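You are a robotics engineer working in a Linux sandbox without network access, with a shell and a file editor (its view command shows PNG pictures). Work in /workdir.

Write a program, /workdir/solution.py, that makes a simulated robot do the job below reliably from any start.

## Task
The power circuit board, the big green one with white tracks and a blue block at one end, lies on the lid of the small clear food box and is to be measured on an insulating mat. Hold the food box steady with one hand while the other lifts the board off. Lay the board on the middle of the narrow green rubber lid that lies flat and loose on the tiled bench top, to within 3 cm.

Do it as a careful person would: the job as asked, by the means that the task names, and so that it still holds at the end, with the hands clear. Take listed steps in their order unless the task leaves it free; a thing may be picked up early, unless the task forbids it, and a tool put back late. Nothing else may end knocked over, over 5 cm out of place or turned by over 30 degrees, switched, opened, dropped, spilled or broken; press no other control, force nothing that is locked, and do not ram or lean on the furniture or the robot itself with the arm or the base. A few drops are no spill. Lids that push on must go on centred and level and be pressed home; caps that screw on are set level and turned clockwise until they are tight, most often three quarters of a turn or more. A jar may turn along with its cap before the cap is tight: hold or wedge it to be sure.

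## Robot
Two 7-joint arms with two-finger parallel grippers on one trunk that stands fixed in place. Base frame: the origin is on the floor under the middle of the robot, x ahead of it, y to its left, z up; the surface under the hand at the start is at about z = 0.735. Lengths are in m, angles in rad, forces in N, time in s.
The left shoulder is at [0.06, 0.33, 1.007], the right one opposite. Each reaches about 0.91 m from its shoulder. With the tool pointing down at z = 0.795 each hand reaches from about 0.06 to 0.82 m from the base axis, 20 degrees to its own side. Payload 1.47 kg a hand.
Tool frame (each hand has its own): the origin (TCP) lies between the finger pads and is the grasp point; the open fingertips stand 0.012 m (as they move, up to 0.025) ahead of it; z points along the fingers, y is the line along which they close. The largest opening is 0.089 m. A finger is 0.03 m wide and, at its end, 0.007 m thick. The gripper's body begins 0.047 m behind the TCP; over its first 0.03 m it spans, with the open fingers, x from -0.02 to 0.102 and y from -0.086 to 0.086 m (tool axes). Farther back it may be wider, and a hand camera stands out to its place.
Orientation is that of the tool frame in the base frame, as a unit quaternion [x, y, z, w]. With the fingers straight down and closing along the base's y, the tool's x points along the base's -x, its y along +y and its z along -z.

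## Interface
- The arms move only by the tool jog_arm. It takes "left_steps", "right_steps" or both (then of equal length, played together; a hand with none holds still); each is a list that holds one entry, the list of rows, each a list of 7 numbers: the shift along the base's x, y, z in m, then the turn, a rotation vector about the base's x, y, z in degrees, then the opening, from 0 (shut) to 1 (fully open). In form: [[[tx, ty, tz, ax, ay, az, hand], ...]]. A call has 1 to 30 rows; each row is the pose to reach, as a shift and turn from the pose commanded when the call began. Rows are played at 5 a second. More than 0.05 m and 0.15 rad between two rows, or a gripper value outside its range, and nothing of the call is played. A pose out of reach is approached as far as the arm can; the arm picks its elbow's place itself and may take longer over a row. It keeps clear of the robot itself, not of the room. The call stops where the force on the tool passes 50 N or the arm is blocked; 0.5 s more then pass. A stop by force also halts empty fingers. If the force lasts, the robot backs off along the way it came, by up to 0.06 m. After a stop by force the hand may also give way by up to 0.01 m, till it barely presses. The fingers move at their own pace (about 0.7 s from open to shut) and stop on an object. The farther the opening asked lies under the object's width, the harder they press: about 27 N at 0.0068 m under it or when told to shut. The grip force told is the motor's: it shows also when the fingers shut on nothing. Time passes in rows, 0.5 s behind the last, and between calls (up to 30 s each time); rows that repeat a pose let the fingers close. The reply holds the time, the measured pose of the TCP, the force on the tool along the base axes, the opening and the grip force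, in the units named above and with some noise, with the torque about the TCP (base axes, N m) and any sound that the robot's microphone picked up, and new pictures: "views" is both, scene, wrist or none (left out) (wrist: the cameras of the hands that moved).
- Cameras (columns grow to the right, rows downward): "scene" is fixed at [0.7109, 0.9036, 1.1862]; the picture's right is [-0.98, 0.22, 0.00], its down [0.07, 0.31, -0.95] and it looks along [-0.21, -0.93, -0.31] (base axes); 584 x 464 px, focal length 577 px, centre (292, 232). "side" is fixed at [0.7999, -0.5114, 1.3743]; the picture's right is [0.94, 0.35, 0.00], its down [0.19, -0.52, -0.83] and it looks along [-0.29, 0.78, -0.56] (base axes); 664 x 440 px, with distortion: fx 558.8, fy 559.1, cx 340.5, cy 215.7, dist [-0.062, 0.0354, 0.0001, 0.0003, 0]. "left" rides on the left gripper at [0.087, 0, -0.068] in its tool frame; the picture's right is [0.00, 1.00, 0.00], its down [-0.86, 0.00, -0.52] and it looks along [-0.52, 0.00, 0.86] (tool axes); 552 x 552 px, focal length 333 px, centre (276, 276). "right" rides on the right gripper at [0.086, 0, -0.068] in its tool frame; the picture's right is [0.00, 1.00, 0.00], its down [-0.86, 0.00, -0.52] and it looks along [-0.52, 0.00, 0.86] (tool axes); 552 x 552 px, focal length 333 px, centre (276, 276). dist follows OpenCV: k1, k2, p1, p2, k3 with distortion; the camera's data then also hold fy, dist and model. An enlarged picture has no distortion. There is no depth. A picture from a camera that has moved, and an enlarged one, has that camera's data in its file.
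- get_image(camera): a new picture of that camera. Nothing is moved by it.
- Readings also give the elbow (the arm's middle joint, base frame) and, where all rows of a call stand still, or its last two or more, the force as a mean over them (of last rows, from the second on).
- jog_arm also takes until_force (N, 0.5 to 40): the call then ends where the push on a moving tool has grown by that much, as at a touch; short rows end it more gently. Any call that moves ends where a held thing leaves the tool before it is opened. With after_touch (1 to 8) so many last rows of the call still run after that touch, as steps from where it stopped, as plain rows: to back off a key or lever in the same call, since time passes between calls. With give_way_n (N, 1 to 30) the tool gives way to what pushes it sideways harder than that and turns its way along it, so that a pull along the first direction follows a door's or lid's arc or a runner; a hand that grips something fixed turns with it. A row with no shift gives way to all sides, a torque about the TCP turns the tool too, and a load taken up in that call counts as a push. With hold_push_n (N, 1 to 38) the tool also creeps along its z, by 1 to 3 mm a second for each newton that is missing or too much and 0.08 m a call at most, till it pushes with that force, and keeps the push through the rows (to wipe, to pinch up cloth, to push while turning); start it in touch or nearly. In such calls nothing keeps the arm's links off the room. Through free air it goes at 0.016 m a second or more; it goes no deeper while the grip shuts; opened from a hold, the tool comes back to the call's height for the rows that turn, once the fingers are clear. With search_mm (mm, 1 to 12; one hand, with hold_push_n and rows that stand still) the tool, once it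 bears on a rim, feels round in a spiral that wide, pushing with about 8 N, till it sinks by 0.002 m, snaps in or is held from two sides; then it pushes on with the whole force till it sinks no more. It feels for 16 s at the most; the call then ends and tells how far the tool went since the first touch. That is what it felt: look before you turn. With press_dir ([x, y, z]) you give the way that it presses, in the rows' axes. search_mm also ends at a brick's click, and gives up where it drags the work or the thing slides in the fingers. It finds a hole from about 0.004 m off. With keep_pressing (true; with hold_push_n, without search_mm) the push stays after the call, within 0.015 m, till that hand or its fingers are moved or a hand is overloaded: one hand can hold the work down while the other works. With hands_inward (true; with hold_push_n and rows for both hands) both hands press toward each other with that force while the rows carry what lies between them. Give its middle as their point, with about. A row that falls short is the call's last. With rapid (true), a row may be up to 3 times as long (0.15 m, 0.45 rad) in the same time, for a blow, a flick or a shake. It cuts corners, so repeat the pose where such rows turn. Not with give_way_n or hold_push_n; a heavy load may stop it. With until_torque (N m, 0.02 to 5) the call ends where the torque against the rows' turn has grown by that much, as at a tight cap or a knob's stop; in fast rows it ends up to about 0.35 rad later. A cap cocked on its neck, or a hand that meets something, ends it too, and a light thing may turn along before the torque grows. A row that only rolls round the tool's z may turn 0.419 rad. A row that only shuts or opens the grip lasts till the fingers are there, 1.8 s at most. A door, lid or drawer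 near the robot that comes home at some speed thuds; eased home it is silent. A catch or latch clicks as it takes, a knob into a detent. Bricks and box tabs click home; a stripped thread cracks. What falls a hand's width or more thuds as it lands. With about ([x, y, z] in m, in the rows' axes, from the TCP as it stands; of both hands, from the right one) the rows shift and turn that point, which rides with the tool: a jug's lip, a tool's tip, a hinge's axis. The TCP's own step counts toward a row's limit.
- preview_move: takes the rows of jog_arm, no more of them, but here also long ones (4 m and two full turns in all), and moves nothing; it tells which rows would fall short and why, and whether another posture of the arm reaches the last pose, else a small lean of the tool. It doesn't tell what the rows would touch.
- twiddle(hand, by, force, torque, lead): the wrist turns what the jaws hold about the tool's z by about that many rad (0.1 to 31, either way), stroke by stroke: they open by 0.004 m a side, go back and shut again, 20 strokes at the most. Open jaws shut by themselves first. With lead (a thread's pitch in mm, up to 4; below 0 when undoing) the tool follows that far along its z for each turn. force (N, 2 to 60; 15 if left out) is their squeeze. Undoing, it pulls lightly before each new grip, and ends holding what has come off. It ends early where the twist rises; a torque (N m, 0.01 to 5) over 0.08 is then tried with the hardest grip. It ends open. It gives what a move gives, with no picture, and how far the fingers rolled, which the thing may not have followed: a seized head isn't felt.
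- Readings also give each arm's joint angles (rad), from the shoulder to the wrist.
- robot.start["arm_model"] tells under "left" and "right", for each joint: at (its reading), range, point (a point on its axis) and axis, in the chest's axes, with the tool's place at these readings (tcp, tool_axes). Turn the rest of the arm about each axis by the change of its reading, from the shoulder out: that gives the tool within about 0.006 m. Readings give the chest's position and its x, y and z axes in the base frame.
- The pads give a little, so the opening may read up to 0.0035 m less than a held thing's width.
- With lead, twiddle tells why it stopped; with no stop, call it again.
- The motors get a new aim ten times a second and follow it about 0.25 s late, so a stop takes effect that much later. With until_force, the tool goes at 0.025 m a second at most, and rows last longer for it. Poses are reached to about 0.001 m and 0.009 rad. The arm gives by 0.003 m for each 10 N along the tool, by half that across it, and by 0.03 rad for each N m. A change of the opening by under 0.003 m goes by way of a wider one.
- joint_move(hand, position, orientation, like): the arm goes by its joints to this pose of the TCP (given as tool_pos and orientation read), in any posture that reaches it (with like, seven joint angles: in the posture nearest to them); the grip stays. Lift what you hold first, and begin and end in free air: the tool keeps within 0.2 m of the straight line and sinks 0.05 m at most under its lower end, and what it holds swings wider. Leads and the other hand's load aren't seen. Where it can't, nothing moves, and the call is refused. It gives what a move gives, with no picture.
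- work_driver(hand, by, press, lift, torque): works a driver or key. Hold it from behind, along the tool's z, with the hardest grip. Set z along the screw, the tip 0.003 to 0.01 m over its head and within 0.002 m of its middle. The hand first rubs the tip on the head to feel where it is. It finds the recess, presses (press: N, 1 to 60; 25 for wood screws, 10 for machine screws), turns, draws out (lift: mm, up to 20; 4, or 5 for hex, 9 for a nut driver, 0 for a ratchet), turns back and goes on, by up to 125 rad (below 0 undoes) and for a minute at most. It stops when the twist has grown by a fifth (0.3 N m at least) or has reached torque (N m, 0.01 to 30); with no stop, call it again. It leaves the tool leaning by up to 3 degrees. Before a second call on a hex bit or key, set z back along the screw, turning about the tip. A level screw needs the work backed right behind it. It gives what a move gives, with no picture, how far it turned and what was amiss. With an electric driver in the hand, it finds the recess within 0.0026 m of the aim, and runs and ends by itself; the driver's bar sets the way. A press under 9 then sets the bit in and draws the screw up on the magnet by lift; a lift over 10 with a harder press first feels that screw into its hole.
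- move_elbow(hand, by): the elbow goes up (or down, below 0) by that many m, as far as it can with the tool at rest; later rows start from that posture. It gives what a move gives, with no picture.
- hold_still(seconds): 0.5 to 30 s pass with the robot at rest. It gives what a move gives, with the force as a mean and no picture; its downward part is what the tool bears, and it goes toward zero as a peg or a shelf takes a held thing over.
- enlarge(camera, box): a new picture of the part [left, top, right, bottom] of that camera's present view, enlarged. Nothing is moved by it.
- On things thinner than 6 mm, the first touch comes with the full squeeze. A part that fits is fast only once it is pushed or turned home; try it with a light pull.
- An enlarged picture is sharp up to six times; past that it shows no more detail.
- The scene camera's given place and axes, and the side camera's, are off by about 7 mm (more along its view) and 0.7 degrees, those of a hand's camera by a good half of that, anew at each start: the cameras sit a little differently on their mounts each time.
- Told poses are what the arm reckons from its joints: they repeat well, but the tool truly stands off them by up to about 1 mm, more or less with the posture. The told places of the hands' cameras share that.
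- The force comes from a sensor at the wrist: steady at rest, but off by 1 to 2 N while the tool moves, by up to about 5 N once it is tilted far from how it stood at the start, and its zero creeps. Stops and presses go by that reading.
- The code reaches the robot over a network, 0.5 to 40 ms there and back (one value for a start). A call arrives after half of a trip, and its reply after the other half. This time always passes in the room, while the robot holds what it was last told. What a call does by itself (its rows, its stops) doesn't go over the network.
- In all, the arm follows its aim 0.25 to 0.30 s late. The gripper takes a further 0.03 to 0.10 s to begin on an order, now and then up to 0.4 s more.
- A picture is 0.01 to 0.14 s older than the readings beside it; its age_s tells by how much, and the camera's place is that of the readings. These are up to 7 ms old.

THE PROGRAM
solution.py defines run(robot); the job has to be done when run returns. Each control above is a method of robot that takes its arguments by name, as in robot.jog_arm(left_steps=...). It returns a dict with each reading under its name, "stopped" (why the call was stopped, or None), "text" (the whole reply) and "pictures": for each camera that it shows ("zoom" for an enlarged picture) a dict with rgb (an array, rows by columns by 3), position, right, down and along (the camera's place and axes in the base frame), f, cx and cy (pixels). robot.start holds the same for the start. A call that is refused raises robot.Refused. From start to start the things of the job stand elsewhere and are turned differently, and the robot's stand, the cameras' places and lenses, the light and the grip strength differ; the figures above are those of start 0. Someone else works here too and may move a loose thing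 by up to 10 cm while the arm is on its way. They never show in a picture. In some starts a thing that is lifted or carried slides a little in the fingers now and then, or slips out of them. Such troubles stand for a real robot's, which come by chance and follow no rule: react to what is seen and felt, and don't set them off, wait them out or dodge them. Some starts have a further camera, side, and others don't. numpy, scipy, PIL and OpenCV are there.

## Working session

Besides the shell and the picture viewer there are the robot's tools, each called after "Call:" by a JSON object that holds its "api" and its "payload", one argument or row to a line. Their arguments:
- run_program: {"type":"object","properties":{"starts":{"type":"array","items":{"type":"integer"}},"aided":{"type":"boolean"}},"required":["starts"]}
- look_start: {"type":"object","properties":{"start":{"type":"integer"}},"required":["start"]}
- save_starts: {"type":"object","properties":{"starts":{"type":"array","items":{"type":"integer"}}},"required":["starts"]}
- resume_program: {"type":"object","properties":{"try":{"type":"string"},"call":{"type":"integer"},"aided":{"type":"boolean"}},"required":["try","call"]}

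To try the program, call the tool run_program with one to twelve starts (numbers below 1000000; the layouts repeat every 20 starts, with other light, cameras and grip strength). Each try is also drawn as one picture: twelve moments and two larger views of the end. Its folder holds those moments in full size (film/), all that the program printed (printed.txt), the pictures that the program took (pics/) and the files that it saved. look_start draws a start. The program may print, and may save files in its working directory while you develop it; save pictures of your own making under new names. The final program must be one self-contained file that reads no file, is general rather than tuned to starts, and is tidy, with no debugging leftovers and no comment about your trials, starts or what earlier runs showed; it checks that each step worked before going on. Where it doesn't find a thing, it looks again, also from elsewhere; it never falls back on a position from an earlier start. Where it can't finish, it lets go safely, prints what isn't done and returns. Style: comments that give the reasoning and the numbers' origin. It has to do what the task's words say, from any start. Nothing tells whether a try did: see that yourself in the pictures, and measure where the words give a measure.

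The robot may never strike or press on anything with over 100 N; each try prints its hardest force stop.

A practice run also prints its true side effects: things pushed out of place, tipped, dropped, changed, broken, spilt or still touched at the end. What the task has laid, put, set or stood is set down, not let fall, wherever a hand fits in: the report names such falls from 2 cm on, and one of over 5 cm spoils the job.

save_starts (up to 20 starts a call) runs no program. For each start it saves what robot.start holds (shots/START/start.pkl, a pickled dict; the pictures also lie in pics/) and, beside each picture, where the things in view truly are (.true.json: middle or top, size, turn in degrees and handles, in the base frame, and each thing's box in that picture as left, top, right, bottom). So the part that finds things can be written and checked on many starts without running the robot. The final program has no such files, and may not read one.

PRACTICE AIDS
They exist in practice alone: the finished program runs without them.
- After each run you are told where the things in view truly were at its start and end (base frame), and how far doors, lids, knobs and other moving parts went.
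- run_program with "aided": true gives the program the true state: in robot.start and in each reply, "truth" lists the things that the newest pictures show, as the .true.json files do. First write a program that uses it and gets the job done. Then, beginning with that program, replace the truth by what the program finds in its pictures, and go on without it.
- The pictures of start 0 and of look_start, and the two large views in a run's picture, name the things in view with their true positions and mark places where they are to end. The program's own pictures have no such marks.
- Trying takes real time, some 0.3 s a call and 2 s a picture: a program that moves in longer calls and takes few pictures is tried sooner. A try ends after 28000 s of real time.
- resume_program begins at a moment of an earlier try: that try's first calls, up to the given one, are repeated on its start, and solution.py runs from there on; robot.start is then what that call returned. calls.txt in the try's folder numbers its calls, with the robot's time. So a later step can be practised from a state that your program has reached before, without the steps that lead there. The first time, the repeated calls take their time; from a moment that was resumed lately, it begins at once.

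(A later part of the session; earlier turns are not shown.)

```bash
cd /workdir; ls; wc -l src/*; cat src/a_vision.py
```

```text
board_top.npy
devlib.py
e1.py
e2.py
e3.py
e4.py
kin.py
mk.sh
mont.py
pics
pv.py
rd.py
runs
shots
solution.py
src
start0
t1.py
t2.py
t3.py
t4.py
t5.py
tab.py
v
  407 src/a_vision.py
  513 src/b_motion.py
   44 src/z_dev.py
  964 total
"""Lift the power board off the food box, which the other hand holds, and lay it on the rubber lid.

The loose rubber lid is called "the mat" here, to tell it from the lid of the food box.
Lengths are in m and angles in degrees, unless a name or a comment says otherwise.
"""
from collections import namedtuple

import cv2
import numpy as np
from scipy.optimize import least_squares
from scipy.spatial.transform import Rotation

# ---------------------------------------------------------------------------------------------
# The things, as measured on the things themselves. None of this says where they are.
# ---------------------------------------------------------------------------------------------
BENCH_Z = 0.735                # from the robot's description; every set-down is felt, not assumed
BOARD_HALF = (0.078, 0.032)    # half length (with the blue block) and half width
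BOARD_LEGS = 0.0195            # its parts hang below it: the face with the tracks is this high
BOARD_WEIGHT = 1.3             # N
# Middle lines of the five wide white tracks, in mm. The board's frame has its origin in the
# middle of that face, x toward the blue block and z out of the face.
TRACKS_MM = (
    ((-52.8, 19.5), (-48.2, 24.2), (-11.6, 24.2), (-5.6, 18.2), (18.6, 18.2), (30.6, 6.2), (30.6, -11.8)),
    ((-33.8, 11.2), (14.6, 11.2), (23.6, 2.2), (23.6, -17.8)),
    ((-21.8, 4.2), (10.5, 4.2), (16.5, -1.8), (16.5, -21.9), (8.4, -26.0)),
    ((26.6, 25.3), (38.6, 25.3), (48.6, 14.3), (58.6, 9.2), (58.6, -13.8)),
    ((-52.5, -18.6), (-48.0, -22.0), (-15.6, -22.0), (-8.5, -14.9)),
)
TRACK_WIDTH_MM = 2.8
PADS_MM = ((-56.0, 16.2), (-56.0, -16.0))    # two round white pads, 8 mm across

Plate = namedtuple("Plate", "half radius thick")    # a flat green rectangle with round corners
MAT = Plate((0.0675, 0.039), 0.014, 0.005)
BOX_LID = Plate((0.067, 0.049), 0.017, 0.004)
LID_OVERHANG = 0.004           # the box's lid stands out over its walls by this much

UP = np.array([0.0, 0.0, 1.0])


# ---------------------------------------------------------------------------------------------
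# Geometry
# ---------------------------------------------------------------------------------------------
class Pose:
    """A frame: its origin p and its axes, the columns of R."""

    def __init__(self, p=(0, 0, 0), R=np.eye(3)):
        self.p, self.R = np.array(p, float), np.array(R, float)

    def __matmul__(self, other):
        return Pose(self.at(other.p), self.R @ other.R)

    def at(self, points):
        return np.asarray(points, float) @ self.R.T + self.p

    def inverse(self):
        return Pose(-self.p @ self.R, self.R.T)

    def moved(self, shift):
        return Pose(self.p + shift, self.R)

    def nudged(self, change):
        """Shifted by change[:3] and turned by change[3:] (rad), both in its own axes."""
        return self @ Pose(change[:3], Rotation.from_rotvec(change[3:]).as_matrix())

    def angle_to(self, other):
        return np.degrees(Rotation.from_matrix(self.R.T @ other.R).magnitude())

    @property
    def yaw(self):
        return np.degrees(np.arctan2(self.R[1, 0], self.R[0, 0]))

    @property
    def tilt(self):
        return np.degrees(np.arccos(np.clip(self.R[2, 2], -1, 1)))


def turn(axis, angle):
    return Rotation.from_euler(axis, angle, degrees=True).as_matrix()


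def level(p, yaw=0.0):
    return Pose(p, turn("z", yaw))


def heading(yaw):
    return turn("z", yaw)[:, 0]


def bearing(vector):
    return np.degrees(np.arctan2(vector[1], vector[0]))


def wrap(angle, period=360.0):
    return (angle + period / 2) % period - period / 2


def block(xs, ys, zs):
    return np.array([(x, y, z) for x in xs for y in ys for z in zs], float)


# The board with all its parts, and 1.5 mm to spare: what it can hide in a picture.
BOARD_HULL = block((-0.0795, 0.0795), (-0.0335, 0.0335), (-BOARD_LEGS, 0.003))


# ---------------------------------------------------------------------------------------------
# Pictures
# ---------------------------------------------------------------------------------------------
class View:
    """A picture with its camera. mount is the camera's error on its mount, as far as known."""

    def __init__(self, picture, mount=np.zeros(6)):
        self.f, self.centre = picture["f"], np.array([picture["cx"], picture["cy"]]) - 0.5
        self.told = Pose(picture["position"], np.c_[picture["right"], picture["down"], picture["along"]])
        self.camera = self.told.nudged(mount)
        rgb = np.ascontiguousarray(picture["rgb"])
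        if picture.get("dist") is not None:
            lens = np.array([[self.f, 0, self.centre[0]], [0, picture.get("fy", self.f), self.centre[1]], [0, 0, 1]])
            ideal = np.array([[self.f, 0, self.centre[0]], [0, self.f, self.centre[1]], [0, 0, 1]])
            rgb = cv2.undistort(rgb, lens, np.asarray(picture["dist"], float), None, ideal)
        red, green, blue = cv2.split(rgb.astype(np.float32))
        self.red = red                  # white tracks on green differ most in red
        self.green_edge = green - red   # linear in the light, so blur does not shift its edges
        # Green by ratios, which shade and exposure leave alone. The lids reach 0.25 to 0.45;
        # tiles, wood and the clear box stay under 0.1. The second test rules out light blue.
        red, green, blue = (cv2.GaussianBlur(c, (0, 0), 0.8) + 6 for c in (red, green, blue))
        self.green = ((green - red > 0.13 * (green + red)) & (green > 1.05 * blue)).astype(np.float32)
        self.open = np.ones_like(self.green)    # 0 where a known thing hides the scene

    def pixels(self, points):
        local = self.camera.inverse().at(points)
        return self.centre + self.f * local[..., :2] / np.maximum(local[..., 2:], 1e-3)

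    def rays(self, pixels):
        """Directions in the camera's own axes."""
        flat = (np.asarray(pixels, float) - self.centre) / self.f
        return np.concatenate([flat, np.ones_like(flat[..., :1])], -1)

    def on_level(self, pixel, z):
        """The point at height z that a pixel shows, or None if it looks nearly level or up."""
        ray = self.camera.R @ self.rays(pixel)
        drop = self.camera.p[2] - z
        return self.camera.p - ray * drop / ray[2] if ray[2] < -0.2 and drop > 0.03 else None

    def sample(self, channel, points):
        """The channel's values at a two-dimensional array of points; 0 outside the picture."""
        return cv2.remap(channel, self.pixels(points).astype(np.float32), None, cv2.INTER_LINEAR)

    def hide(self, corners):
        """Notes that the convex body with these corners stands before the scene."""
        outline = np.clip(self.pixels(corners), -1e4, 1e4).round().astype(np.int32)
        cv2.fillConvexPoly(self.open, cv2.convexHull(outline), 0.0)


def grid(reach, step):
    """A square of points in a frame's xy plane: x along the columns, y along the rows."""
    line = np.arange(-round(reach / step), round(reach / step) + 1) * step
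    x, y = np.meshgrid(line, line)
    return np.dstack([x, y, np.zeros_like(x)])


def turned_copies(image, yaws):
    middle = ((image.shape[1] - 1) / 2, (image.shape[0] - 1) / 2)
    return {yaw: cv2.warpAffine(image, cv2.getRotationMatrix2D(middle, -float(yaw), 1), image.shape[::-1])
            for yaw in yaws}


def best_match(image, patterns, step, pull=0.0):
    """The score and the pose, from the image's middle, of the turned pattern that fits best.

    pull is the score that a match loses for each m that it lies from the middle.
    """
    size = len(next(iter(patterns.values())))
    shifts = grid((len(image) - size) / 2 * step, step)
    cost = pull * np.linalg.norm(shifts, axis=2)
    best = (-np.inf, None)
    for yaw, pattern in patterns.items():
        _, score, _, (column, row) = cv2.minMaxLoc(cv2.matchTemplate(image, pattern, cv2.TM_CCORR) - cost)
        if score > best[0]:
            best = (score, level(shifts[row, column], yaw))
    return best


def peaks(response, offsets):
    """Each row's highest value, and its offset refined by a parabola."""
    rows = np.arange(len(response))
    index = np.argmax(response[:, 1:-1], axis=1) + 1
    before, top, after = (response[rows, index + k] for k in (-1, 0, 1))
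    shift = np.clip(0.5 * (before - after) / np.minimum(before - 2 * top + after, -1e-6), -1, 1)
    return top, offsets[index] + shift * (offsets[1] - offsets[0])


# ---------------------------------------------------------------------------------------------
# The board: found by its tracks, which give its whole pose from one picture
# ---------------------------------------------------------------------------------------------
Sighting = namedtuple("Sighting", "pose share view")
SEARCH_STEP = 0.0015           # m a pixel in the coarse search: half a track's width


def fine_lines(image):
    """Keeps details of a track's width and evens out their contrast, against glare and shade."""
    detail = cv2.GaussianBlur(image, (0, 0), 0.9) - cv2.GaussianBlur(image, (0, 0), 2.5)
    return detail / np.sqrt(cv2.GaussianBlur(detail * detail, (0, 0), 5) + 9)


def board_patterns():
    """The tracks as the coarse search sees them, every 4 degrees (2 mm at the tracks' ends)."""
    size, fine = 97, 8
    per_mm = fine / (SEARCH_STEP * 1000)
    image = np.zeros((size * fine, size * fine), np.float32)

    def spots(mm):
        return (np.array(mm) * per_mm + (size * fine - 1) / 2).round().astype(np.int32)

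    cv2.polylines(image, [spots(track) for track in TRACKS_MM], False, 150.0, round(TRACK_WIDTH_MM * per_mm))
    for pad in PADS_MM:
        cv2.circle(image, spots(pad).tolist(), round(4 * per_mm), 150.0, -1)
    image = cv2.resize(image, (size, size), interpolation=cv2.INTER_AREA)
    detail = cv2.GaussianBlur(image, (0, 0), 0.9) - cv2.GaussianBlur(image, (0, 0), 2.5)
    return turned_copies(detail, range(-180, 180, 4))


def track_points():
    """Points every 2.5 mm on the tracks, short of their bends, and the directions across."""
    points, normals = [], []
    for track in TRACKS_MM:
        corners = np.c_[track, np.zeros(len(track))]
        for start, end in zip(corners, corners[1:]):
            length = np.linalg.norm(end - start)
            along = (end - start) / length
            for distance in np.arange(2.5, length - 2.4, 2.5):
                points.append((start + distance * along) / 1000)
                normals.append(np.cross(UP, along))
    return np.array(points), np.array(normals)


BOARD_PATTERNS = board_patterns()
TRACK_POINTS, TRACK_NORMALS = track_points()


def misses_mm(camera, pose, rays, points, normals):
    """How far the rays land in the pose's xy plane from the lines through the points."""
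    local = pose.inverse() @ camera
    rays = rays @ local.R.T
    hits = local.p - rays * (local.p[2] / rays[:, 2:])
    return 1000 * np.sum((hits - points) * normals, axis=1)


def fit_board(view, pose):
    """Draws a rough pose onto the tracks. share tells how much of them was really seen there."""
    step = 0.00025
    across = np.arange(-16, 17) * step
    kernel = np.where(np.abs(across) < TRACK_WIDTH_MM / 2000, 1.0, 0.0)
    kernel = cv2.GaussianBlur(kernel[None], (0, 0), 1.5)[0]
    kernel = (kernel - kernel.mean()) / np.linalg.norm(kernel - kernel.mean())
    # The search across each track narrows; it starts at half the 7 mm between two tracks.
    for reach in (14, 12, 8, 6, 4):
        offsets = np.arange(-reach - 16, reach + 17) * step
        lines = TRACK_POINTS[:, None] + offsets[:, None] * TRACK_NORMALS[:, None]
        along = 0.001 * np.cross(TRACK_NORMALS, UP)[:, None]
        profiles = sum(view.sample(view.red, pose.at(lines + k * along)) for k in (-1, 0, 1)) / 3
        windows = np.lib.stride_tricks.sliding_window_view(profiles, len(kernel), axis=1)
        likeness = windows @ kernel / (np.sqrt(len(kernel)) * (windows.std(axis=2) + 2))
        top, found = peaks(likeness, offsets[16:-16])
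        good = top > 0.55
        if good.mean() < 0.25:
            return None
        points, normals = TRACK_POINTS[good], TRACK_NORMALS[good]
        rays = view.rays(view.pixels(pose.at(points + found[good, None] * normals)))
        # A faint pull toward the present tilt steadies far views, which hardly show it.
        change = least_squares(
            lambda x: np.r_[misses_mm(view.camera, pose.nudged(x), rays, points, normals), 3 * x[3:5]],
            np.zeros(6), loss="soft_l1", f_scale=0.05 * reach, x_scale=[1, 1, 1, 15, 15, 15], max_nfev=12).x
        pose = pose.nudged(change)
    close = np.abs(misses_mm(view.camera, pose, rays, points, normals)) < 0.45
    return Sighting(pose, close.sum() / len(TRACK_POINTS), view)


def match_board(view, planes, yaws):
    """The best of the coarse matches round the origins of these frames, fitted; or None."""
    points = grid(0.13, SEARCH_STEP)
    patterns = {yaw: BOARD_PATTERNS[yaw] for yaw in yaws}
    matches = []
    for plane in planes:
        image = fine_lines(view.sample(view.red, plane.at(points)))
        score, pose = best_match(image, patterns, SEARCH_STEP)
        matches.append((score, plane @ pose))
    for _, pose in sorted(matches, key=lambda match: -match[0])[:3]:
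        sighting = fit_board(view, pose)
        # Chance lines in the clutter put at most a third of the points within 0.45 mm.
        if sighting and sighting.share > 0.55:
            return sighting
    return None


def find_board(view, expected=None, anywhere=True):
    """Looks where the board is expected, then wherever thin white lines run on green."""
    if expected is not None:
        sighting = match_board(view, [expected], range(-8, 9, 4))
        if sighting or not anywhere:
            return sighting
    lines = cv2.morphologyEx(view.red, cv2.MORPH_TOPHAT, np.ones((11, 11), np.uint8))
    busy = cv2.GaussianBlur(np.minimum(lines, 80) * cv2.GaussianBlur(view.green, (0, 0), 4), (0, 0), 18)
    for _ in range(3):
        spot = cv2.minMaxLoc(busy)[3]
        cv2.circle(busy, spot, 55, 0.0, -1)
        # Heights from the bench to 0.15 m above it, in steps of 5 % in the board's apparent size.
        middles, z = [], BENCH_Z + BOARD_LEGS
        while z < BENCH_Z + 0.15 and view.on_level(spot, z) is not None:
            middles.append(view.on_level(spot, z))
            z += 0.05 * (view.camera.p[2] - z)
        sighting = match_board(view, [Pose(p) for p in middles], BOARD_PATTERNS)
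        if sighting:
            return sighting
    return None


def solve_mount(sightings):
    """A hand camera's error on its mount, from views of the resting board with the hand turned.

    Returns that error, the board's pose, and the largest distance left between it and a view's.
    """
    seen = [sighting.view.camera.inverse() @ sighting.pose for sighting in sightings]
    mount_spread = np.r_[[0.004] * 3, [0.007] * 3]    # the mounts are off by 4 mm and 0.4 degrees
    view_spread = np.r_[[0.0006] * 3, [0.005] * 3]    # what the arm's own errors add to each view

    def misses(x):
        board = sightings[0].pose.nudged(x[6:]).inverse()
        gaps = [board @ sighting.view.told.nudged(x[:6]) @ pose for sighting, pose in zip(sightings, seen)]
        return np.array([np.r_[gap.p, Rotation.from_matrix(gap.R).as_rotvec()] for gap in gaps])

    x = least_squares(lambda x: np.r_[(misses(x) / view_spread).ravel(), x[:6] / mount_spread], np.zeros(12)).x
    return x[:6], sightings[0].pose.nudged(x[6:]), np.linalg.norm(misses(x)[:, :3], axis=1).max()


# ---------------------------------------------------------------------------------------------
# The two green lids: found by colour and size, then fitted to their outline
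# ---------------------------------------------------------------------------------------------
PlateFit = namedtuple("PlateFit", "pose seen agreed")


def plate_distance(plate, points):
    """The distance of points, in the plate's frame, from its outline; below 0 inside."""
    over = np.abs(points[..., :2]) - plate.half + plate.radius
    return np.linalg.norm(np.maximum(over, 0), axis=-1) + np.minimum(over.max(axis=-1), 0) - plate.radius


def plate_sides(plate):
    """Points every 3 mm on the plate's straight sides, and their outward directions."""
    points, normals = [], []
    for quarter in range(4):
        out, half = plate.half[quarter % 2], plate.half[1 - quarter % 2] - plate.radius
        for along in np.arange(-half, half, 0.003):
            points.append(turn("z", 90 * quarter) @ (out, along, 0))
            normals.append(heading(90 * quarter))
    return np.array(points), np.array(normals)


def fit_plate(view, plate, around, reach):
    """Fits the plate's top face, level at the height of around and within reach of it.

    seen is the share of its outline that is in view, agreed the share of that which really has
    green inside and none outside.
    """
    step = 0.002
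    distance = plate_distance(plate, grid(0.094, step))
    pattern = np.where(distance < 0, 1.0, np.where(distance < 0.008, -1.0, 0.0)).astype(np.float32)
    points = around + grid(0.094 + reach, step)
    # Green speaks for the plate, other colours against it, and what is hidden says nothing.
    evidence = view.sample((2 * view.green - 1) * view.open, points)
    # The pull, 2 pixels' worth for each step, decides where hidden sides leave the place open.
    _, offset = best_match(evidence, turned_copies(pattern, range(0, 180, 3)), step, pull=2 / step)
    pose = offset.moved(around)

    sides, normals = plate_sides(plate)
    for reach in (0.005, 0.003):
        # Where a side faces the camera, the green ends at that side's lower edge.
        facing = np.sum((view.camera.p - pose.at(sides)) * (normals @ pose.R.T), axis=1) > 0
        rim = sides - np.outer(facing, plate.thick * UP)
        offsets = np.arange(-reach, reach + 1e-6, 0.00025)
        lines = pose.at(rim[:, None] + offsets[:, None] * normals[:, None])
        inside, outside = (view.sample(view.green, pose.at(rim + d * normals)[None])[0] for d in (-reach, reach))
        seen = view.sample(view.open, lines)[:, len(offsets) // 3:].min(axis=1) > 0.99
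        good = seen & (inside > 0.5) & (outside < 0.5)
        if good.sum() < 8:
            break
        profiles = cv2.GaussianBlur(view.sample(view.green_edge, lines), (0, 0), sigmaX=2, sigmaY=0.1)
        found = peaks(-np.gradient(profiles, axis=1), offsets)[1][good]
        lever = np.c_[normals[good, :2], np.cross(sides[good], normals[good])[:, 2]]
        # The faint pull toward no change settles a direction in which no side is in view.
        x = least_squares(lambda x: np.r_[lever @ x - found, 0.05 * x * (1, 1, 0.06)] * 1000, np.zeros(3),
                          loss="soft_l1", f_scale=0.5).x
        pose = pose.nudged([x[0], x[1], 0, 0, 0, x[2]])
    return PlateFit(pose, seen.mean(), good.sum() / max(seen.sum(), 1))


def find_mat(view, min_seen):
    """The green patch on the bench that has the mat's outline, or None."""
    z = BENCH_Z + MAT.thick
    _, _, stats, middles = cv2.connectedComponentsWithStats((view.green * view.open).astype(np.uint8))
    fits = []
    for index in 1 + np.argsort(-stats[1:, cv2.CC_STAT_AREA])[:6]:
        around = view.on_level(middles[index], z)
        if around is not None and stats[index, cv2.CC_STAT_AREA] > 300:
            fit = fit_plate(view, MAT, around, 0.06)
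            if fit.seen >= min_seen and fit.agreed > 0.85:
                fits.append(fit)
    return max(fits, key=lambda fit: fit.seen * fit.agreed).pose if fits else None
```

```bash
cd /workdir; cat src/b_motion.py; cat src/z_dev.py; cat mk.sh rd.py mont.py
```

```text
# ---------------------------------------------------------------------------------------------
# The hands
# ---------------------------------------------------------------------------------------------
OPEN = 0.0888                  # the largest opening
FINGER_HALF = 0.015            # half a finger's width
SIDE = {"left": 1, "right": -1}
OTHER = {"left": "right", "right": "left"}


class Unfinished(Exception):
    """A step did not work and cannot be made good."""


class Dropped(Exception):
    """The board is not between the fingers."""


def aim(yaw, pitch, roll=0.0):
    """Tool axes: fingers toward yaw and pitch below level, the camera on top until it is rolled."""
    return turn("z", yaw) @ turn("y", 90 + pitch) @ turn("z", 180 + roll)


def tip_lead(opening):
    """How far the fingertips stand ahead of the TCP: they swing on 55 mm links, 12 to 25 mm."""
    return np.sqrt(0.055 ** 2 - (opening / 2 - 0.009) ** 2) - 0.030


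def facing(point, distance, yaw, pitch, roll=0.0):
    """A tool pose that points at the point; its camera then sees it clear above the fingers."""
    R = aim(yaw, pitch, roll)
    return Pose(point - distance * R[:, 2], R)


class Hand:
    """One arm with its gripper and camera. readings is shared and holds the newest reply."""

    def __init__(self, robot, name, readings):
        self.robot, self.name, self.readings = robot, name, readings
        self.side = SIDE[name]
        self.shoulder = robot.start["chest position"] + np.array(robot.start["arm_model"][name]["point"][0])
        self.opening = OPEN
        self.mount = np.zeros(6)

    def read(self, what):
        return self.readings[f"{self.name}_{what}"]

    @property
    def pose(self):
        return Pose(self.read("tool_pos"), Rotation.from_quat(self.read("orientation")).as_matrix())

    def row(self, start, pose):
        spin = Rotation.from_matrix(pose.R @ start.R.T).as_rotvec(degrees=True)
        return [*(pose.p - start.p).tolist(), *spin.tolist(), min(1.0, self.opening / OPEN)]

    def path(self, goals, step, pivot):
        """Poses through the goals, a row apart; the tool's point pivot goes in straight lines."""
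        poses, start = [], self.pose
        for goal in goals:
            spin = Rotation.from_matrix(goal.R @ start.R.T).as_rotvec()
            shift = goal.at(pivot) - start.at(pivot)
            # The TCP's step is at most the pivot's plus its swing; a row may turn 0.15 rad.
            length = np.linalg.norm(shift) + np.linalg.norm(spin) * np.linalg.norm(pivot)
            count = max(1, int(np.ceil(max(length / step, np.linalg.norm(spin) / 0.13))))
            for share in np.arange(1, count + 1) / count:
                R = Rotation.from_rotvec(share * spin).as_matrix() @ start.R
                poses.append(Pose(start.at(pivot) + share * shift - R @ pivot, R))
            start = goal
        return poses

    def move(self, *goals, step=0.04, opening=None, rest=0, pivot=np.zeros(3), **options):
        """Moves through the goals, or stays if there is none. Returns why it stopped, or None."""
        if opening is not None:
            self.opening = opening
        poses = self.path(goals or [self.pose], step, pivot)
        poses += poses[-1:] * rest
        for first in range(0, len(poses), 30):
            start = self.pose
            rows = [self.row(start, pose) for pose in poses[first:first + 30]]
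            # What the last call fell short of must not make the first row too long.
            gap = np.array(rows[0][:6])
            extra = int(max(np.linalg.norm(gap[:3]) / 0.049, np.linalg.norm(gap[3:]) / 8.5))
            if extra:
                return "the arm fell short"
            self.readings.update(self.robot.jog_arm(**{f"{self.name}_steps": [rows]}, **options))
            if self.readings["stopped"]:
                return self.readings["stopped"]
        return None

    def reaches(self, *goals, pivot=np.zeros(3)):
        """Whether the arm, clear of the rest of the robot, can follow the way through the goals."""
        poses = self.path(goals, 0.12, pivot)
        keep = np.unique(np.linspace(0, len(poses) - 1, 30).round().astype(int))
        rows = [self.row(self.pose, poses[index]) for index in keep]
        try:
            return "every row is in reach" in self.robot.preview_move(**{f"{self.name}_steps": [rows]})["text"]
        except self.robot.Refused:
            return False

    def is_at(self, pose, distance=0.004, angle=2.5):
        return np.linalg.norm(self.pose.p - pose.p) < distance and self.pose.angle_to(pose) < angle

    def travel(self, pose):
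        """A long move high above the bench: by the joints if that is allowed, else straight."""
        if self.is_at(pose):
            return
        try:
            self.readings.update(self.robot.joint_move(
                hand=self.name, position=pose.p.tolist(), orientation=Rotation.from_matrix(pose.R).as_quat().tolist()))
        except self.robot.Refused:
            self.move(pose)

    def home(self, yaw=90):
        """Waits high on its own side, with the camera turned by yaw toward the bench's middle."""
        if self.pose.p[2] < BENCH_Z + 0.2:
            self.move(self.pose.moved((BENCH_Z + 0.22 - self.pose.p[2]) * UP))
        self.travel(Pose(self.shoulder + (0.36, 0.13 * self.side, 0.11), aim(-self.side * yaw, 45)))

    def look(self):
        """A new picture from the hand's camera, with the gripper in it marked as hiding things."""
        reply = self.robot.get_image(camera=self.name)
        view = View(reply["pictures"][self.name], self.mount)
        inner = self.read("grip_width") / 2 - 0.003
        for side in (-1, 1):
            tip = block((-0.018, 0.018), (side * inner, side * (inner + 0.016)), (tip_lead(2 * inner) + 0.003,))
            root = block((-0.018, 0.018), (side * (inner - 0.008), side * 0.1), (-0.04,))
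            view.hide(self.pose.at(np.r_[tip, root]))
        view.open[int(0.92 * len(view.open)):] = 0    # the gripper's body
        return view


# ---------------------------------------------------------------------------------------------
# The job
# ---------------------------------------------------------------------------------------------
CARRY_HEIGHT = 0.045           # of the board's underside over the bench: clears leads and power strip
HOLD_PITCH = 42                # the holding fingers lie across the box's top edge at this slope
HOLD_OPENING = 0.029           # puts the lower fingertip 2 mm outside the wall when the upper ...
HOLD_INSET = 0.0175            # ... is this far inside the corner, where its push cannot tip the box
HOLD_PUSH = 6                  # N, several times the board's weight


class Job:
    def __init__(self, robot):
        self.robot = robot
        readings = dict(robot.start)
        self.left, self.right = Hand(robot, "left", readings), Hand(robot, "right", readings)
        self.board = None      # the middle of the board's top face, as last seen
        self.mat = None        # the middle of the mat's top face, as last seen
        self.held_at = None    # the upper fingertip's place on the box, while the box is held
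        self.carrier = None    # the hand that has the board

    def other(self, hand):
        return self.left if hand is self.right else self.right

    # ----- looking -----

    def views(self, hands, fixed=True):
        """Ever new views of the bench: as the robot stands, then from above with these hands."""
        for hand in (self.left, self.right):
            yield hand.look()
        if fixed:
            for camera in ("side", "scene"):
                if camera in self.robot.start["pictures"]:
                    yield View(self.robot.get_image(camera=camera)["pictures"][camera])
        for yaw in (90, 50, 130, 10):
            for hand in hands:
                hand.home(yaw)
                yield hand.look()

    def free_hands(self):
        return [hand for hand in (self.left, self.right)
                if hand is not self.carrier and not (hand is self.left and self.held_at is not None)]

    def search_board(self):
        for view in self.views(self.free_hands()):
            sighting = find_board(view)
            if sighting:
                self.board = sighting.pose
                return
        raise Unfinished("the board was not found")

    def search_mat(self):
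        for view in self.views(self.free_hands(), fixed=False):
            view.hide(self.board.at(BOARD_HULL))
            mat = find_mat(view, 0.5)
            if mat:
                self.mat = mat
                return
        raise Unfinished("the rubber lid was not found")

    def see_board(self, hand):
        """Looks at the board from where the hand is. Returns the view and the sighting, if any."""
        view = hand.look()
        sighting = find_board(view, self.board)
        if sighting:
            self.board = sighting.pose
            view.hide(self.board.at(BOARD_HULL))
        return view, sighting

    def calibrate(self, hand):
        """Finds how the hand's camera sits on its mount; its 4 mm are too much for the box's edge.

        The views turn the hand about all three axes and keep to its own side of the board.
        """
        for _ in range(3):
            sightings = []
            for swing, pitch, roll in ((40, 35, 0), (0, 54, -50), (10, 36, 50), (20, 50, 0)):
                yaw = bearing(self.board.p - hand.shoulder) - hand.side * swing
                pose = facing(self.board.p, 0.19, yaw, pitch, roll)
                hand.move(pose) if sightings else hand.travel(pose)
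                sightings.append(self.see_board(hand)[1])
            sightings = [sighting for sighting in sightings if sighting]
            if len(sightings) >= 3:
                mount, board, miss = solve_mount(sightings)
                self.note("mount", hand.name, len(sightings), (mount * 1000).round(1), miss * 1000, board, hand.read("joint angles"))
                # The arm's own errors leave up to 1 mm; much more means that the board was moved.
                if miss < 0.002:
                    hand.mount, self.board = mount, board
                    return
            self.search_board()
        raise Unfinished("the board was not seen well enough to measure its place")

    def box_under_board(self, view):
        """The top face of the box's lid, if the board lies on it; else None."""
        under = self.board.at((0, 0, -BOARD_LEGS))
        if under[2] < BENCH_Z + 0.025:
            return None
        fit = fit_plate(view, BOX_LID, under, 0.07)
        self.note("box", fit.pose, fit.seen, fit.agreed)
        return fit.pose if fit.seen > 0.2 and fit.agreed > 0.7 else None

    # ----- holding the box -----

    def hold_box(self, lid):
        """Pinches a free corner of the box, one finger on the lid and one on the wall below it.

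        The box is wider than the jaws open, and a level pinch would squeeze its corner out. This
        way the hand also presses the box onto the bench.
        """
        hand = self.left
        walls = np.array(BOX_LID.half) - LID_OVERHANG
        choices = []
        for signs in ((1, 1), (1, -1), (-1, 1), (-1, -1)):
            corner = lid.at((*(walls * signs), 0))
            yaw = bearing(lid.R @ (-signs[0], -signs[1], 0))
            # The hand must come from the left arm's side; the board has to leave the tip room.
            if -100 < yaw < -5:
                choices.append((self.board.inverse().at(corner + HOLD_INSET * heading(yaw)), corner, yaw))
        _, corner, yaw = max(choices, key=lambda choice: abs(choice[0][1]))
        inward = heading(yaw)
        # 3 mm along the edge, away from the other hand; the finger is 30 mm wide.
        tip = corner + HOLD_INSET * inward + 0.003 * heading(yaw + 90)
        R = aim(yaw, HOLD_PITCH, -90)    # the camera points away from the other hand, too
        upper = R[:, 1] * np.sign(R[2, 1])
        on_lid = Pose(tip - tip_lead(HOLD_OPENING) * R[:, 2] - HOLD_OPENING / 2 * upper, R)

        hand.move(opening=HOLD_OPENING)
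        hand.travel(on_lid.moved(0.07 * UP - 0.06 * inward))
        hand.move(on_lid.moved(0.008 * UP - 0.02 * inward), step=0.03)
        hand.move(on_lid.moved(0.005 * UP), step=0.006)
        self.held_at = tip
        if not hand.move(on_lid.moved(-0.006 * UP), step=0.002, until_force=3):
            return False
        self.note("touch", (hand.pose.p - on_lid.p) * 1000)
        press = dict(rest=5, hold_push_n=HOLD_PUSH, press_dir=[0, 0, -1], keep_pressing=True)
        hand.move(**press)
        for opening in (0.019, 0.015, 0.011):
            hand.move(opening=opening, rest=2)
            self.note("pinch", hand.read("grip_width"), hand.read("gripper_force"), hand.read("ft_force"))
            if self.box_is_pinched():
                break
        hand.move(**press)
        self.note("held", hand.read("grip_width"), hand.read("gripper_force"), hand.read("ft_force"))
        return self.box_is_pinched()

    def box_is_pinched(self):
        # With only the upper finger bearing, the motor tells about half of the push.
        return self.left.read("gripper_force") > 5.5 and self.left.read("grip_width") > self.left.opening + 0.0015

    def let_go_of_box(self):
        """Opens, and draws the fingers out along themselves so that neither lifts the lid's rim."""
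        if self.held_at is not None:
            hand = self.left
            hand.move(hand.pose.moved(0.002 * UP), opening=HOLD_OPENING + 0.003, rest=1)
            hand.move(hand.pose.moved(-0.03 * hand.pose.R[:, 2]), hand.pose.moved(-0.14 * hand.pose.R[:, 2]), step=0.03)
            self.held_at = None

    # ----- the board -----

    def grip_pose(self, end, pitch, front, bite):
        """The tool across the board's width, coming from one end, the fingertips bite below its
        face and reaching to front (from the board's middle, the way the fingers point)."""
        R = aim(0, pitch)
        lead = tip_lead(2 * BOARD_HALF[1])
        x = front - lead * R[0, 2] - FINGER_HALF * R[0, 0]
        z = -bite - lead * R[2, 2] + FINGER_HALF * R[2, 0]
        return level((0, 0, 0), end) @ Pose((x, 0, z), R)

    def grip_beside_hold(self, pitch):
        """The grip on the board's near end that stays 12 mm short of the holding finger."""
        end = 0 if self.board.R[0, 0] > 0 else 180
        hold = (self.board @ level((0, 0, 0), end)).inverse().at(self.held_at)
        front = np.clip(hold[0] - FINGER_HALF - 0.012, 0.035 - BOARD_HALF[0], 0.02)
        return self.grip_pose(end, pitch, front, 0.014)

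    def take(self, hand, grip):
        """Closes in on the board, looking again on the way, and grips it. False if that failed."""
        goal = self.board @ grip
        self.last_hand = hand
        hand.move(opening=OPEN)
        hand.travel(goal.moved(0.05 * UP - 0.05 * goal.R[:, 2]))
        for back in (0.05, 0.022):
            before = self.board
            if not self.see_board(hand)[1] or np.linalg.norm(self.board.p - before.p) > 0.012:
                return False
            goal = self.board @ grip
            # 9 mm of play a side; wider fingers would come too near the other hand.
            hand.move(goal.moved(-back * goal.R[:, 2]), opening=2 * BOARD_HALF[1] + 0.018, step=0.03)
        stopped = hand.move(goal, step=0.005, until_force=6)
        self.note("at grip", stopped, (hand.pose.p - goal.p) * 1000)
        if np.linalg.norm(hand.pose.p - goal.p) < 0.007:
            hand.move(opening=0.0, rest=2)
            self.note("gripped", hand.read("grip_width"), hand.read("gripper_force"))
            if self.has_board(hand):
                self.carrier, self.in_hand = hand, hand.pose.inverse() @ self.board
                return True
        self.back_off(hand)
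        return False

    def has_board(self, hand):
        return abs(hand.read("grip_width") - 2 * BOARD_HALF[1]) < 0.006 and hand.read("gripper_force") > 8

    def back_off(self, hand):
        """Opens and leaves the board, straight back along the fingers."""
        hand.move(opening=2 * BOARD_HALF[1] + 0.018, rest=1)
        self.carrier = None
        hand.move(hand.pose.moved(-0.03 * hand.pose.R[:, 2]), hand.pose.moved(-0.15 * hand.pose.R[:, 2]), step=0.03)

    def tool_for(self, board):
        return board @ self.in_hand.inverse()

    def carry(self, *places, **options):
        """Takes the board through these places, and sees whether and how it is still held."""
        hand = self.carrier
        stopped = hand.move(*map(self.tool_for, places), pivot=self.in_hand.p, **options)
        self.board = hand.pose @ self.in_hand
        self.note("carry", bool(stopped), hand.read("grip_width"), hand.read("gripper_force"), hand.read("ft_force"))
        if not self.has_board(hand):
            raise Dropped
        view = hand.look()
        sighting = find_board(view, self.board, anywhere=False)
        if sighting:
            self.note("slid", (self.board.inverse().at(sighting.pose.p) * 1000).round(1), self.board.angle_to(sighting.pose))
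            self.board, self.in_hand = sighting.pose, hand.pose.inverse() @ sighting.pose
        view.hide(self.board.at(BOARD_HULL))
        return stopped, view

    def lift_off_box(self, lid):
        """The right hand lifts the board off while the left holds the box. False if it didn't."""
        hand = self.right
        if self.held_at is None and not self.hold_box(lid):
            self.let_go_of_box()
            return False
        # The steeper the hand, the easier the board is turned and laid down later.
        for pitch in (60, 52, 45, 38, 30):
            grip = self.grip_beside_hold(pitch)
            goal = self.board @ grip
            ahead = goal.moved(0.06 * UP + 0.01 * heading(goal.yaw))
            if hand.reaches(goal.moved(-0.05 * goal.R[:, 2]), goal, ahead):
                break
        self.note("pitch", pitch)
        if not self.take(hand, grip):
            return False
        start = self.board
        self.carry(level(start.p + 0.015 * UP, start.yaw), level(start.p + 0.055 * UP, start.yaw), step=0.01)
        # Straight back by the board's length and 3 cm: it is then clear of the box and its shelf.
        away = level(self.board.p - (2 * BOARD_HALF[0] + 0.03) * heading(hand.pose.yaw), start.yaw)
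        self.carry(away, level((*away.p[:2], BENCH_Z + CARRY_HEIGHT + BOARD_LEGS + 0.01), start.yaw))
        return True

    def over_mat(self, yaw, height, shift=np.zeros(3)):
        return level(self.mat.p + shift + (BOARD_LEGS + height) * UP, yaw)

    def plan_laying(self):
        """The board's yaw and its shift from the mat's middle: along the mat and none, if in reach."""
        hand = self.carrier
        outward = bearing(self.mat.p - hand.shoulder)
        hand_yaw = wrap(hand.pose.yaw - self.board.yaw)
        best = outward + wrap(self.mat.yaw + hand_yaw - outward, 180)
        easier = np.sign(outward - best)
        choices = [(best, 0), (best + 180 * easier, 0)]
        choices += [(best + easier * off, 0) for off in (10, 25, 45, 70) if off < abs(outward - best) + 20]
        choices += [(outward, short) for short in (0.05, 0.1, 0.17)]
        for yaw, short in choices:
            shift = -short * heading(outward)
            above, down = (self.over_mat(yaw - hand_yaw, height, shift) for height in (CARRY_HEIGHT, -0.005))
            if hand.reaches(self.tool_for(above), self.tool_for(down), pivot=self.in_hand.p):
                self.note("laying", best, yaw, short)
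                return yaw - hand_yaw, shift
        raise Unfinished("the rubber lid is out of reach")

    def lay_on_mat(self):
        hand = self.carrier
        self.other(hand).home()
        for _ in range(4):
            self.search_mat()
            self.note("mat", self.mat)
            yaw, shift = self.plan_laying()
            # From beside the mat the hand's camera sees it past the board: a last look.
            across = heading(yaw + 90) * np.sign((self.board.p - self.mat.p) @ heading(yaw + 90))
            _, view = self.carry(self.over_mat(yaw, CARRY_HEIGHT, shift + 0.09 * across))
            mat = find_mat(view, 0.4)
            self.note("mat", mat)
            if mat and np.linalg.norm(mat.p - self.mat.p) < 0.02 and abs(wrap(mat.yaw - self.mat.yaw, 180)) < 8:
                yaw += wrap(mat.yaw - self.mat.yaw, 180)
                self.mat = mat
                break
        self.carry(self.over_mat(yaw, CARRY_HEIGHT, shift), self.over_mat(yaw, 0.012, shift), step=0.025)
        stopped, _ = self.carry(self.over_mat(yaw, -0.012, shift), step=0.002, until_force=3)
        self.note("down", bool(stopped), self.board, hand.read("joint angles"))
        self.back_off(hand)

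    def lift_off_bench(self):
        """Takes the board from wherever it lies, across its middle. False if that failed."""
        choices = []
        for hand in (self.left, self.right):
            for end in (0, 180):
                for pitch in (80, 60, 45):
                    grip = self.grip_pose(end, pitch, 0.02, 0.012)
                    tool = self.board @ grip
                    swing = abs(wrap(tool.yaw - bearing(tool.p - hand.shoulder)))
                    far = max(np.linalg.norm((p - hand.shoulder)[:2]) for p in (self.board.p, self.mat.p))
                    if -tool.R[2, 2] > np.sin(np.radians(40)):
                        choices.append((far + 0.001 * swing - 0.002 * pitch, hand, grip))
        for _, hand, grip in sorted(choices, key=lambda choice: choice[0]):
            goal = self.board @ grip
            self.other(hand).home()
            if hand.reaches(goal.moved(0.05 * UP - 0.05 * goal.R[:, 2]), goal):
                self.note("bench grip", hand.name, goal.yaw, hand.read("joint angles"))
                if not self.take(hand, grip):
                    return False
                self.carry(self.board.moved(0.03 * UP), step=0.01)
                height = max(self.board.p[2], BENCH_Z + CARRY_HEIGHT + BOARD_LEGS)
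                self.carry(level((*self.board.p[:2], height), self.board.yaw))
                return True
        raise Unfinished("the board lies out of reach")

    def inspect(self):
        """A close view of the resting board."""
        hand = self.last_hand
        for _ in range(3):
            view, sighting = self.see_board(hand)
            if sighting and np.linalg.norm(view.camera.p - self.board.p) < 0.32:
                return view
            if not sighting:
                self.search_board()
            hand = min(self.free_hands(), key=lambda hand: np.linalg.norm(self.board.p - hand.shoulder))
            if self.other(hand) in self.free_hands():
                self.other(hand).home()
            hand.travel(facing(self.board.p, 0.19, bearing(self.board.p - hand.shoulder), 50))
        raise Unfinished("the board could not be seen from near")

    def lies_on_mat(self, view):
        if np.linalg.norm((self.board.p - self.mat.p)[:2]) > 0.1:
            return False
        fit = fit_plate(view, MAT, self.mat.p, 0.06)
        self.note("mat", fit.pose, fit.seen, fit.agreed)
        if fit.seen < 0.15 or fit.agreed < 0.6:
            return False
        self.mat = fit.pose
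        gap = self.board.p - self.mat.p - BOARD_LEGS * UP
        return (np.linalg.norm(gap[:2]) < 0.012 and abs(gap[2]) < 0.006 and self.board.tilt < 5
                and abs(wrap(self.board.yaw - self.mat.yaw, 180)) < 15)

    def work(self):
        self.search_board()
        self.right.home()
        self.calibrate(self.left)
        self.left.home()
        self.search_mat()
        self.note("mat", self.mat)
        self.calibrate(self.right)
        self.last_hand = self.right
        for _ in range(8):
            view = self.inspect()
            self.note("board", self.board)
            if self.lies_on_mat(view):
                return
            lid = self.box_under_board(view)
            try:
                if lid is None:
                    self.let_go_of_box()
                if self.lift_off_bench() if lid is None else self.lift_off_box(lid):
                    self.let_go_of_box()
                    self.lay_on_mat()
            except Dropped:
                self.note("DROPPED")
                self.back_off(self.carrier)
        raise Unfinished("the board is not on the middle of the rubber lid")

    def note(self, *a):
        pass


def run(robot):
    job = Job(robot)
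    try:
        job.work()
        print("Done")
    except Unfinished as reason:
        print("Not done:", reason)
    job.let_go_of_box()


# ===== development logging =====
import pickle as _pk
_T = {}
_NAMES = {"power circuit board": "board", "spare green lid": "mat", "food box lid": "box"}
def _fmt(a, tag):
    if isinstance(a, Pose):
        t = _T.get(tag if tag in _T else "board")
        s = "(%.3f %.3f %.3f y%.0f t%.1f)" % (*a.p, a.yaw, a.tilt)
        if t:
            e = 1000 * (a.p - t["centre"] - np.array([0, 0, {"mat": .0025, "box": .002}.get(tag, .0085)]))
            s += " err %.1f %.1f %.1f y%.1f" % (*e, wrap(a.yaw - t["yaw"], 90))
        return s
    if isinstance(a, (float, np.floating)): return "%.4g" % a
    if isinstance(a, np.ndarray): return str(a.round(1))
    return str(a)[:110]
def _note(self, tag, *a):
    _log("%.1f" % self.left.readings["time_s"], tag, *[_fmt(x, tag) for x in a])
Job.note = _note
class _Spy:
    def __init__(s, r): s.r = r; s.start = r.start; s.Refused = r.Refused; s.see(r.start)
    def see(s, rep):
        for t in rep.get("truth", None) or []:
            n = _NAMES.get(t["name"])
            if n:
                o = _T.get(n)
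                if o and n != "board" and np.linalg.norm(np.array(o["centre"]) - t["centre"]) > 0.005: _log("   TRUTH", n, "moved", o["centre"], t["centre"], t["yaw"], rep.get("time_s"))
                _T[n] = t
    def __getattr__(s, n):
        def f(**k):
            try: rep = getattr(s.r, n)(**k)
            except s.Refused as e:
                _log("   refused", n, str(e)[:160]); raise
            if n == "preview_move":
                if "every row" not in rep["text"]: _log("   preview", rep["text"][:200].replace("\n", " "))
            elif rep.get("stopped") and "until_force" not in k: _log("   stopped", n, rep["stopped"][:200])
            s.see(rep); return rep
        return f
_run = run
def run(robot):
    _run(_Spy(robot))
def _log(*a):
    with open("log.txt", "a") as f: print(*a, file=f)
cat src/a_vision.py src/b_motion.py src/z_dev.py > solution.py; python3 -c "import solution"
import json,cv2,numpy as np,glob,sys
sys.path.insert(0,'src')
def pic(run,n):
    f=glob.glob(f'{run}/pics/{n:03d}_*.png')[0]
    p={k:(np.array(v) if isinstance(v,list) else v) for k,v in json.load(open(f[:-4]+'.json')).items()}
    p['rgb']=cv2.imread(f)[...,::-1].copy(); return p
import pickle,sys,numpy as np,cv2
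def load(s): return pickle.load(open(f'shots/{s}/start.pkl','rb'))
def mont(ims,cols):
    h=max(i.shape[0] for i in ims);w=max(i.shape[1] for i in ims)
    rows=(len(ims)+cols-1)//cols
    M=np.zeros((rows*h,cols*w,3),np.uint8)
    for k,i in enumerate(ims):
        r,c=divmod(k,cols);M[r*h:r*h+i.shape[0],c*w:c*w+i.shape[1]]=i
    return M
if __name__=='__main__':
    for cam in ['right','left','side','scene']:
        ims=[load(s)['pictures'][cam]['rgb'] for s in [0,1,2,3,4,5]]
        cv2.imwrite(f'v/m_{cam}.png',mont(ims,3)[...,::-1])
```

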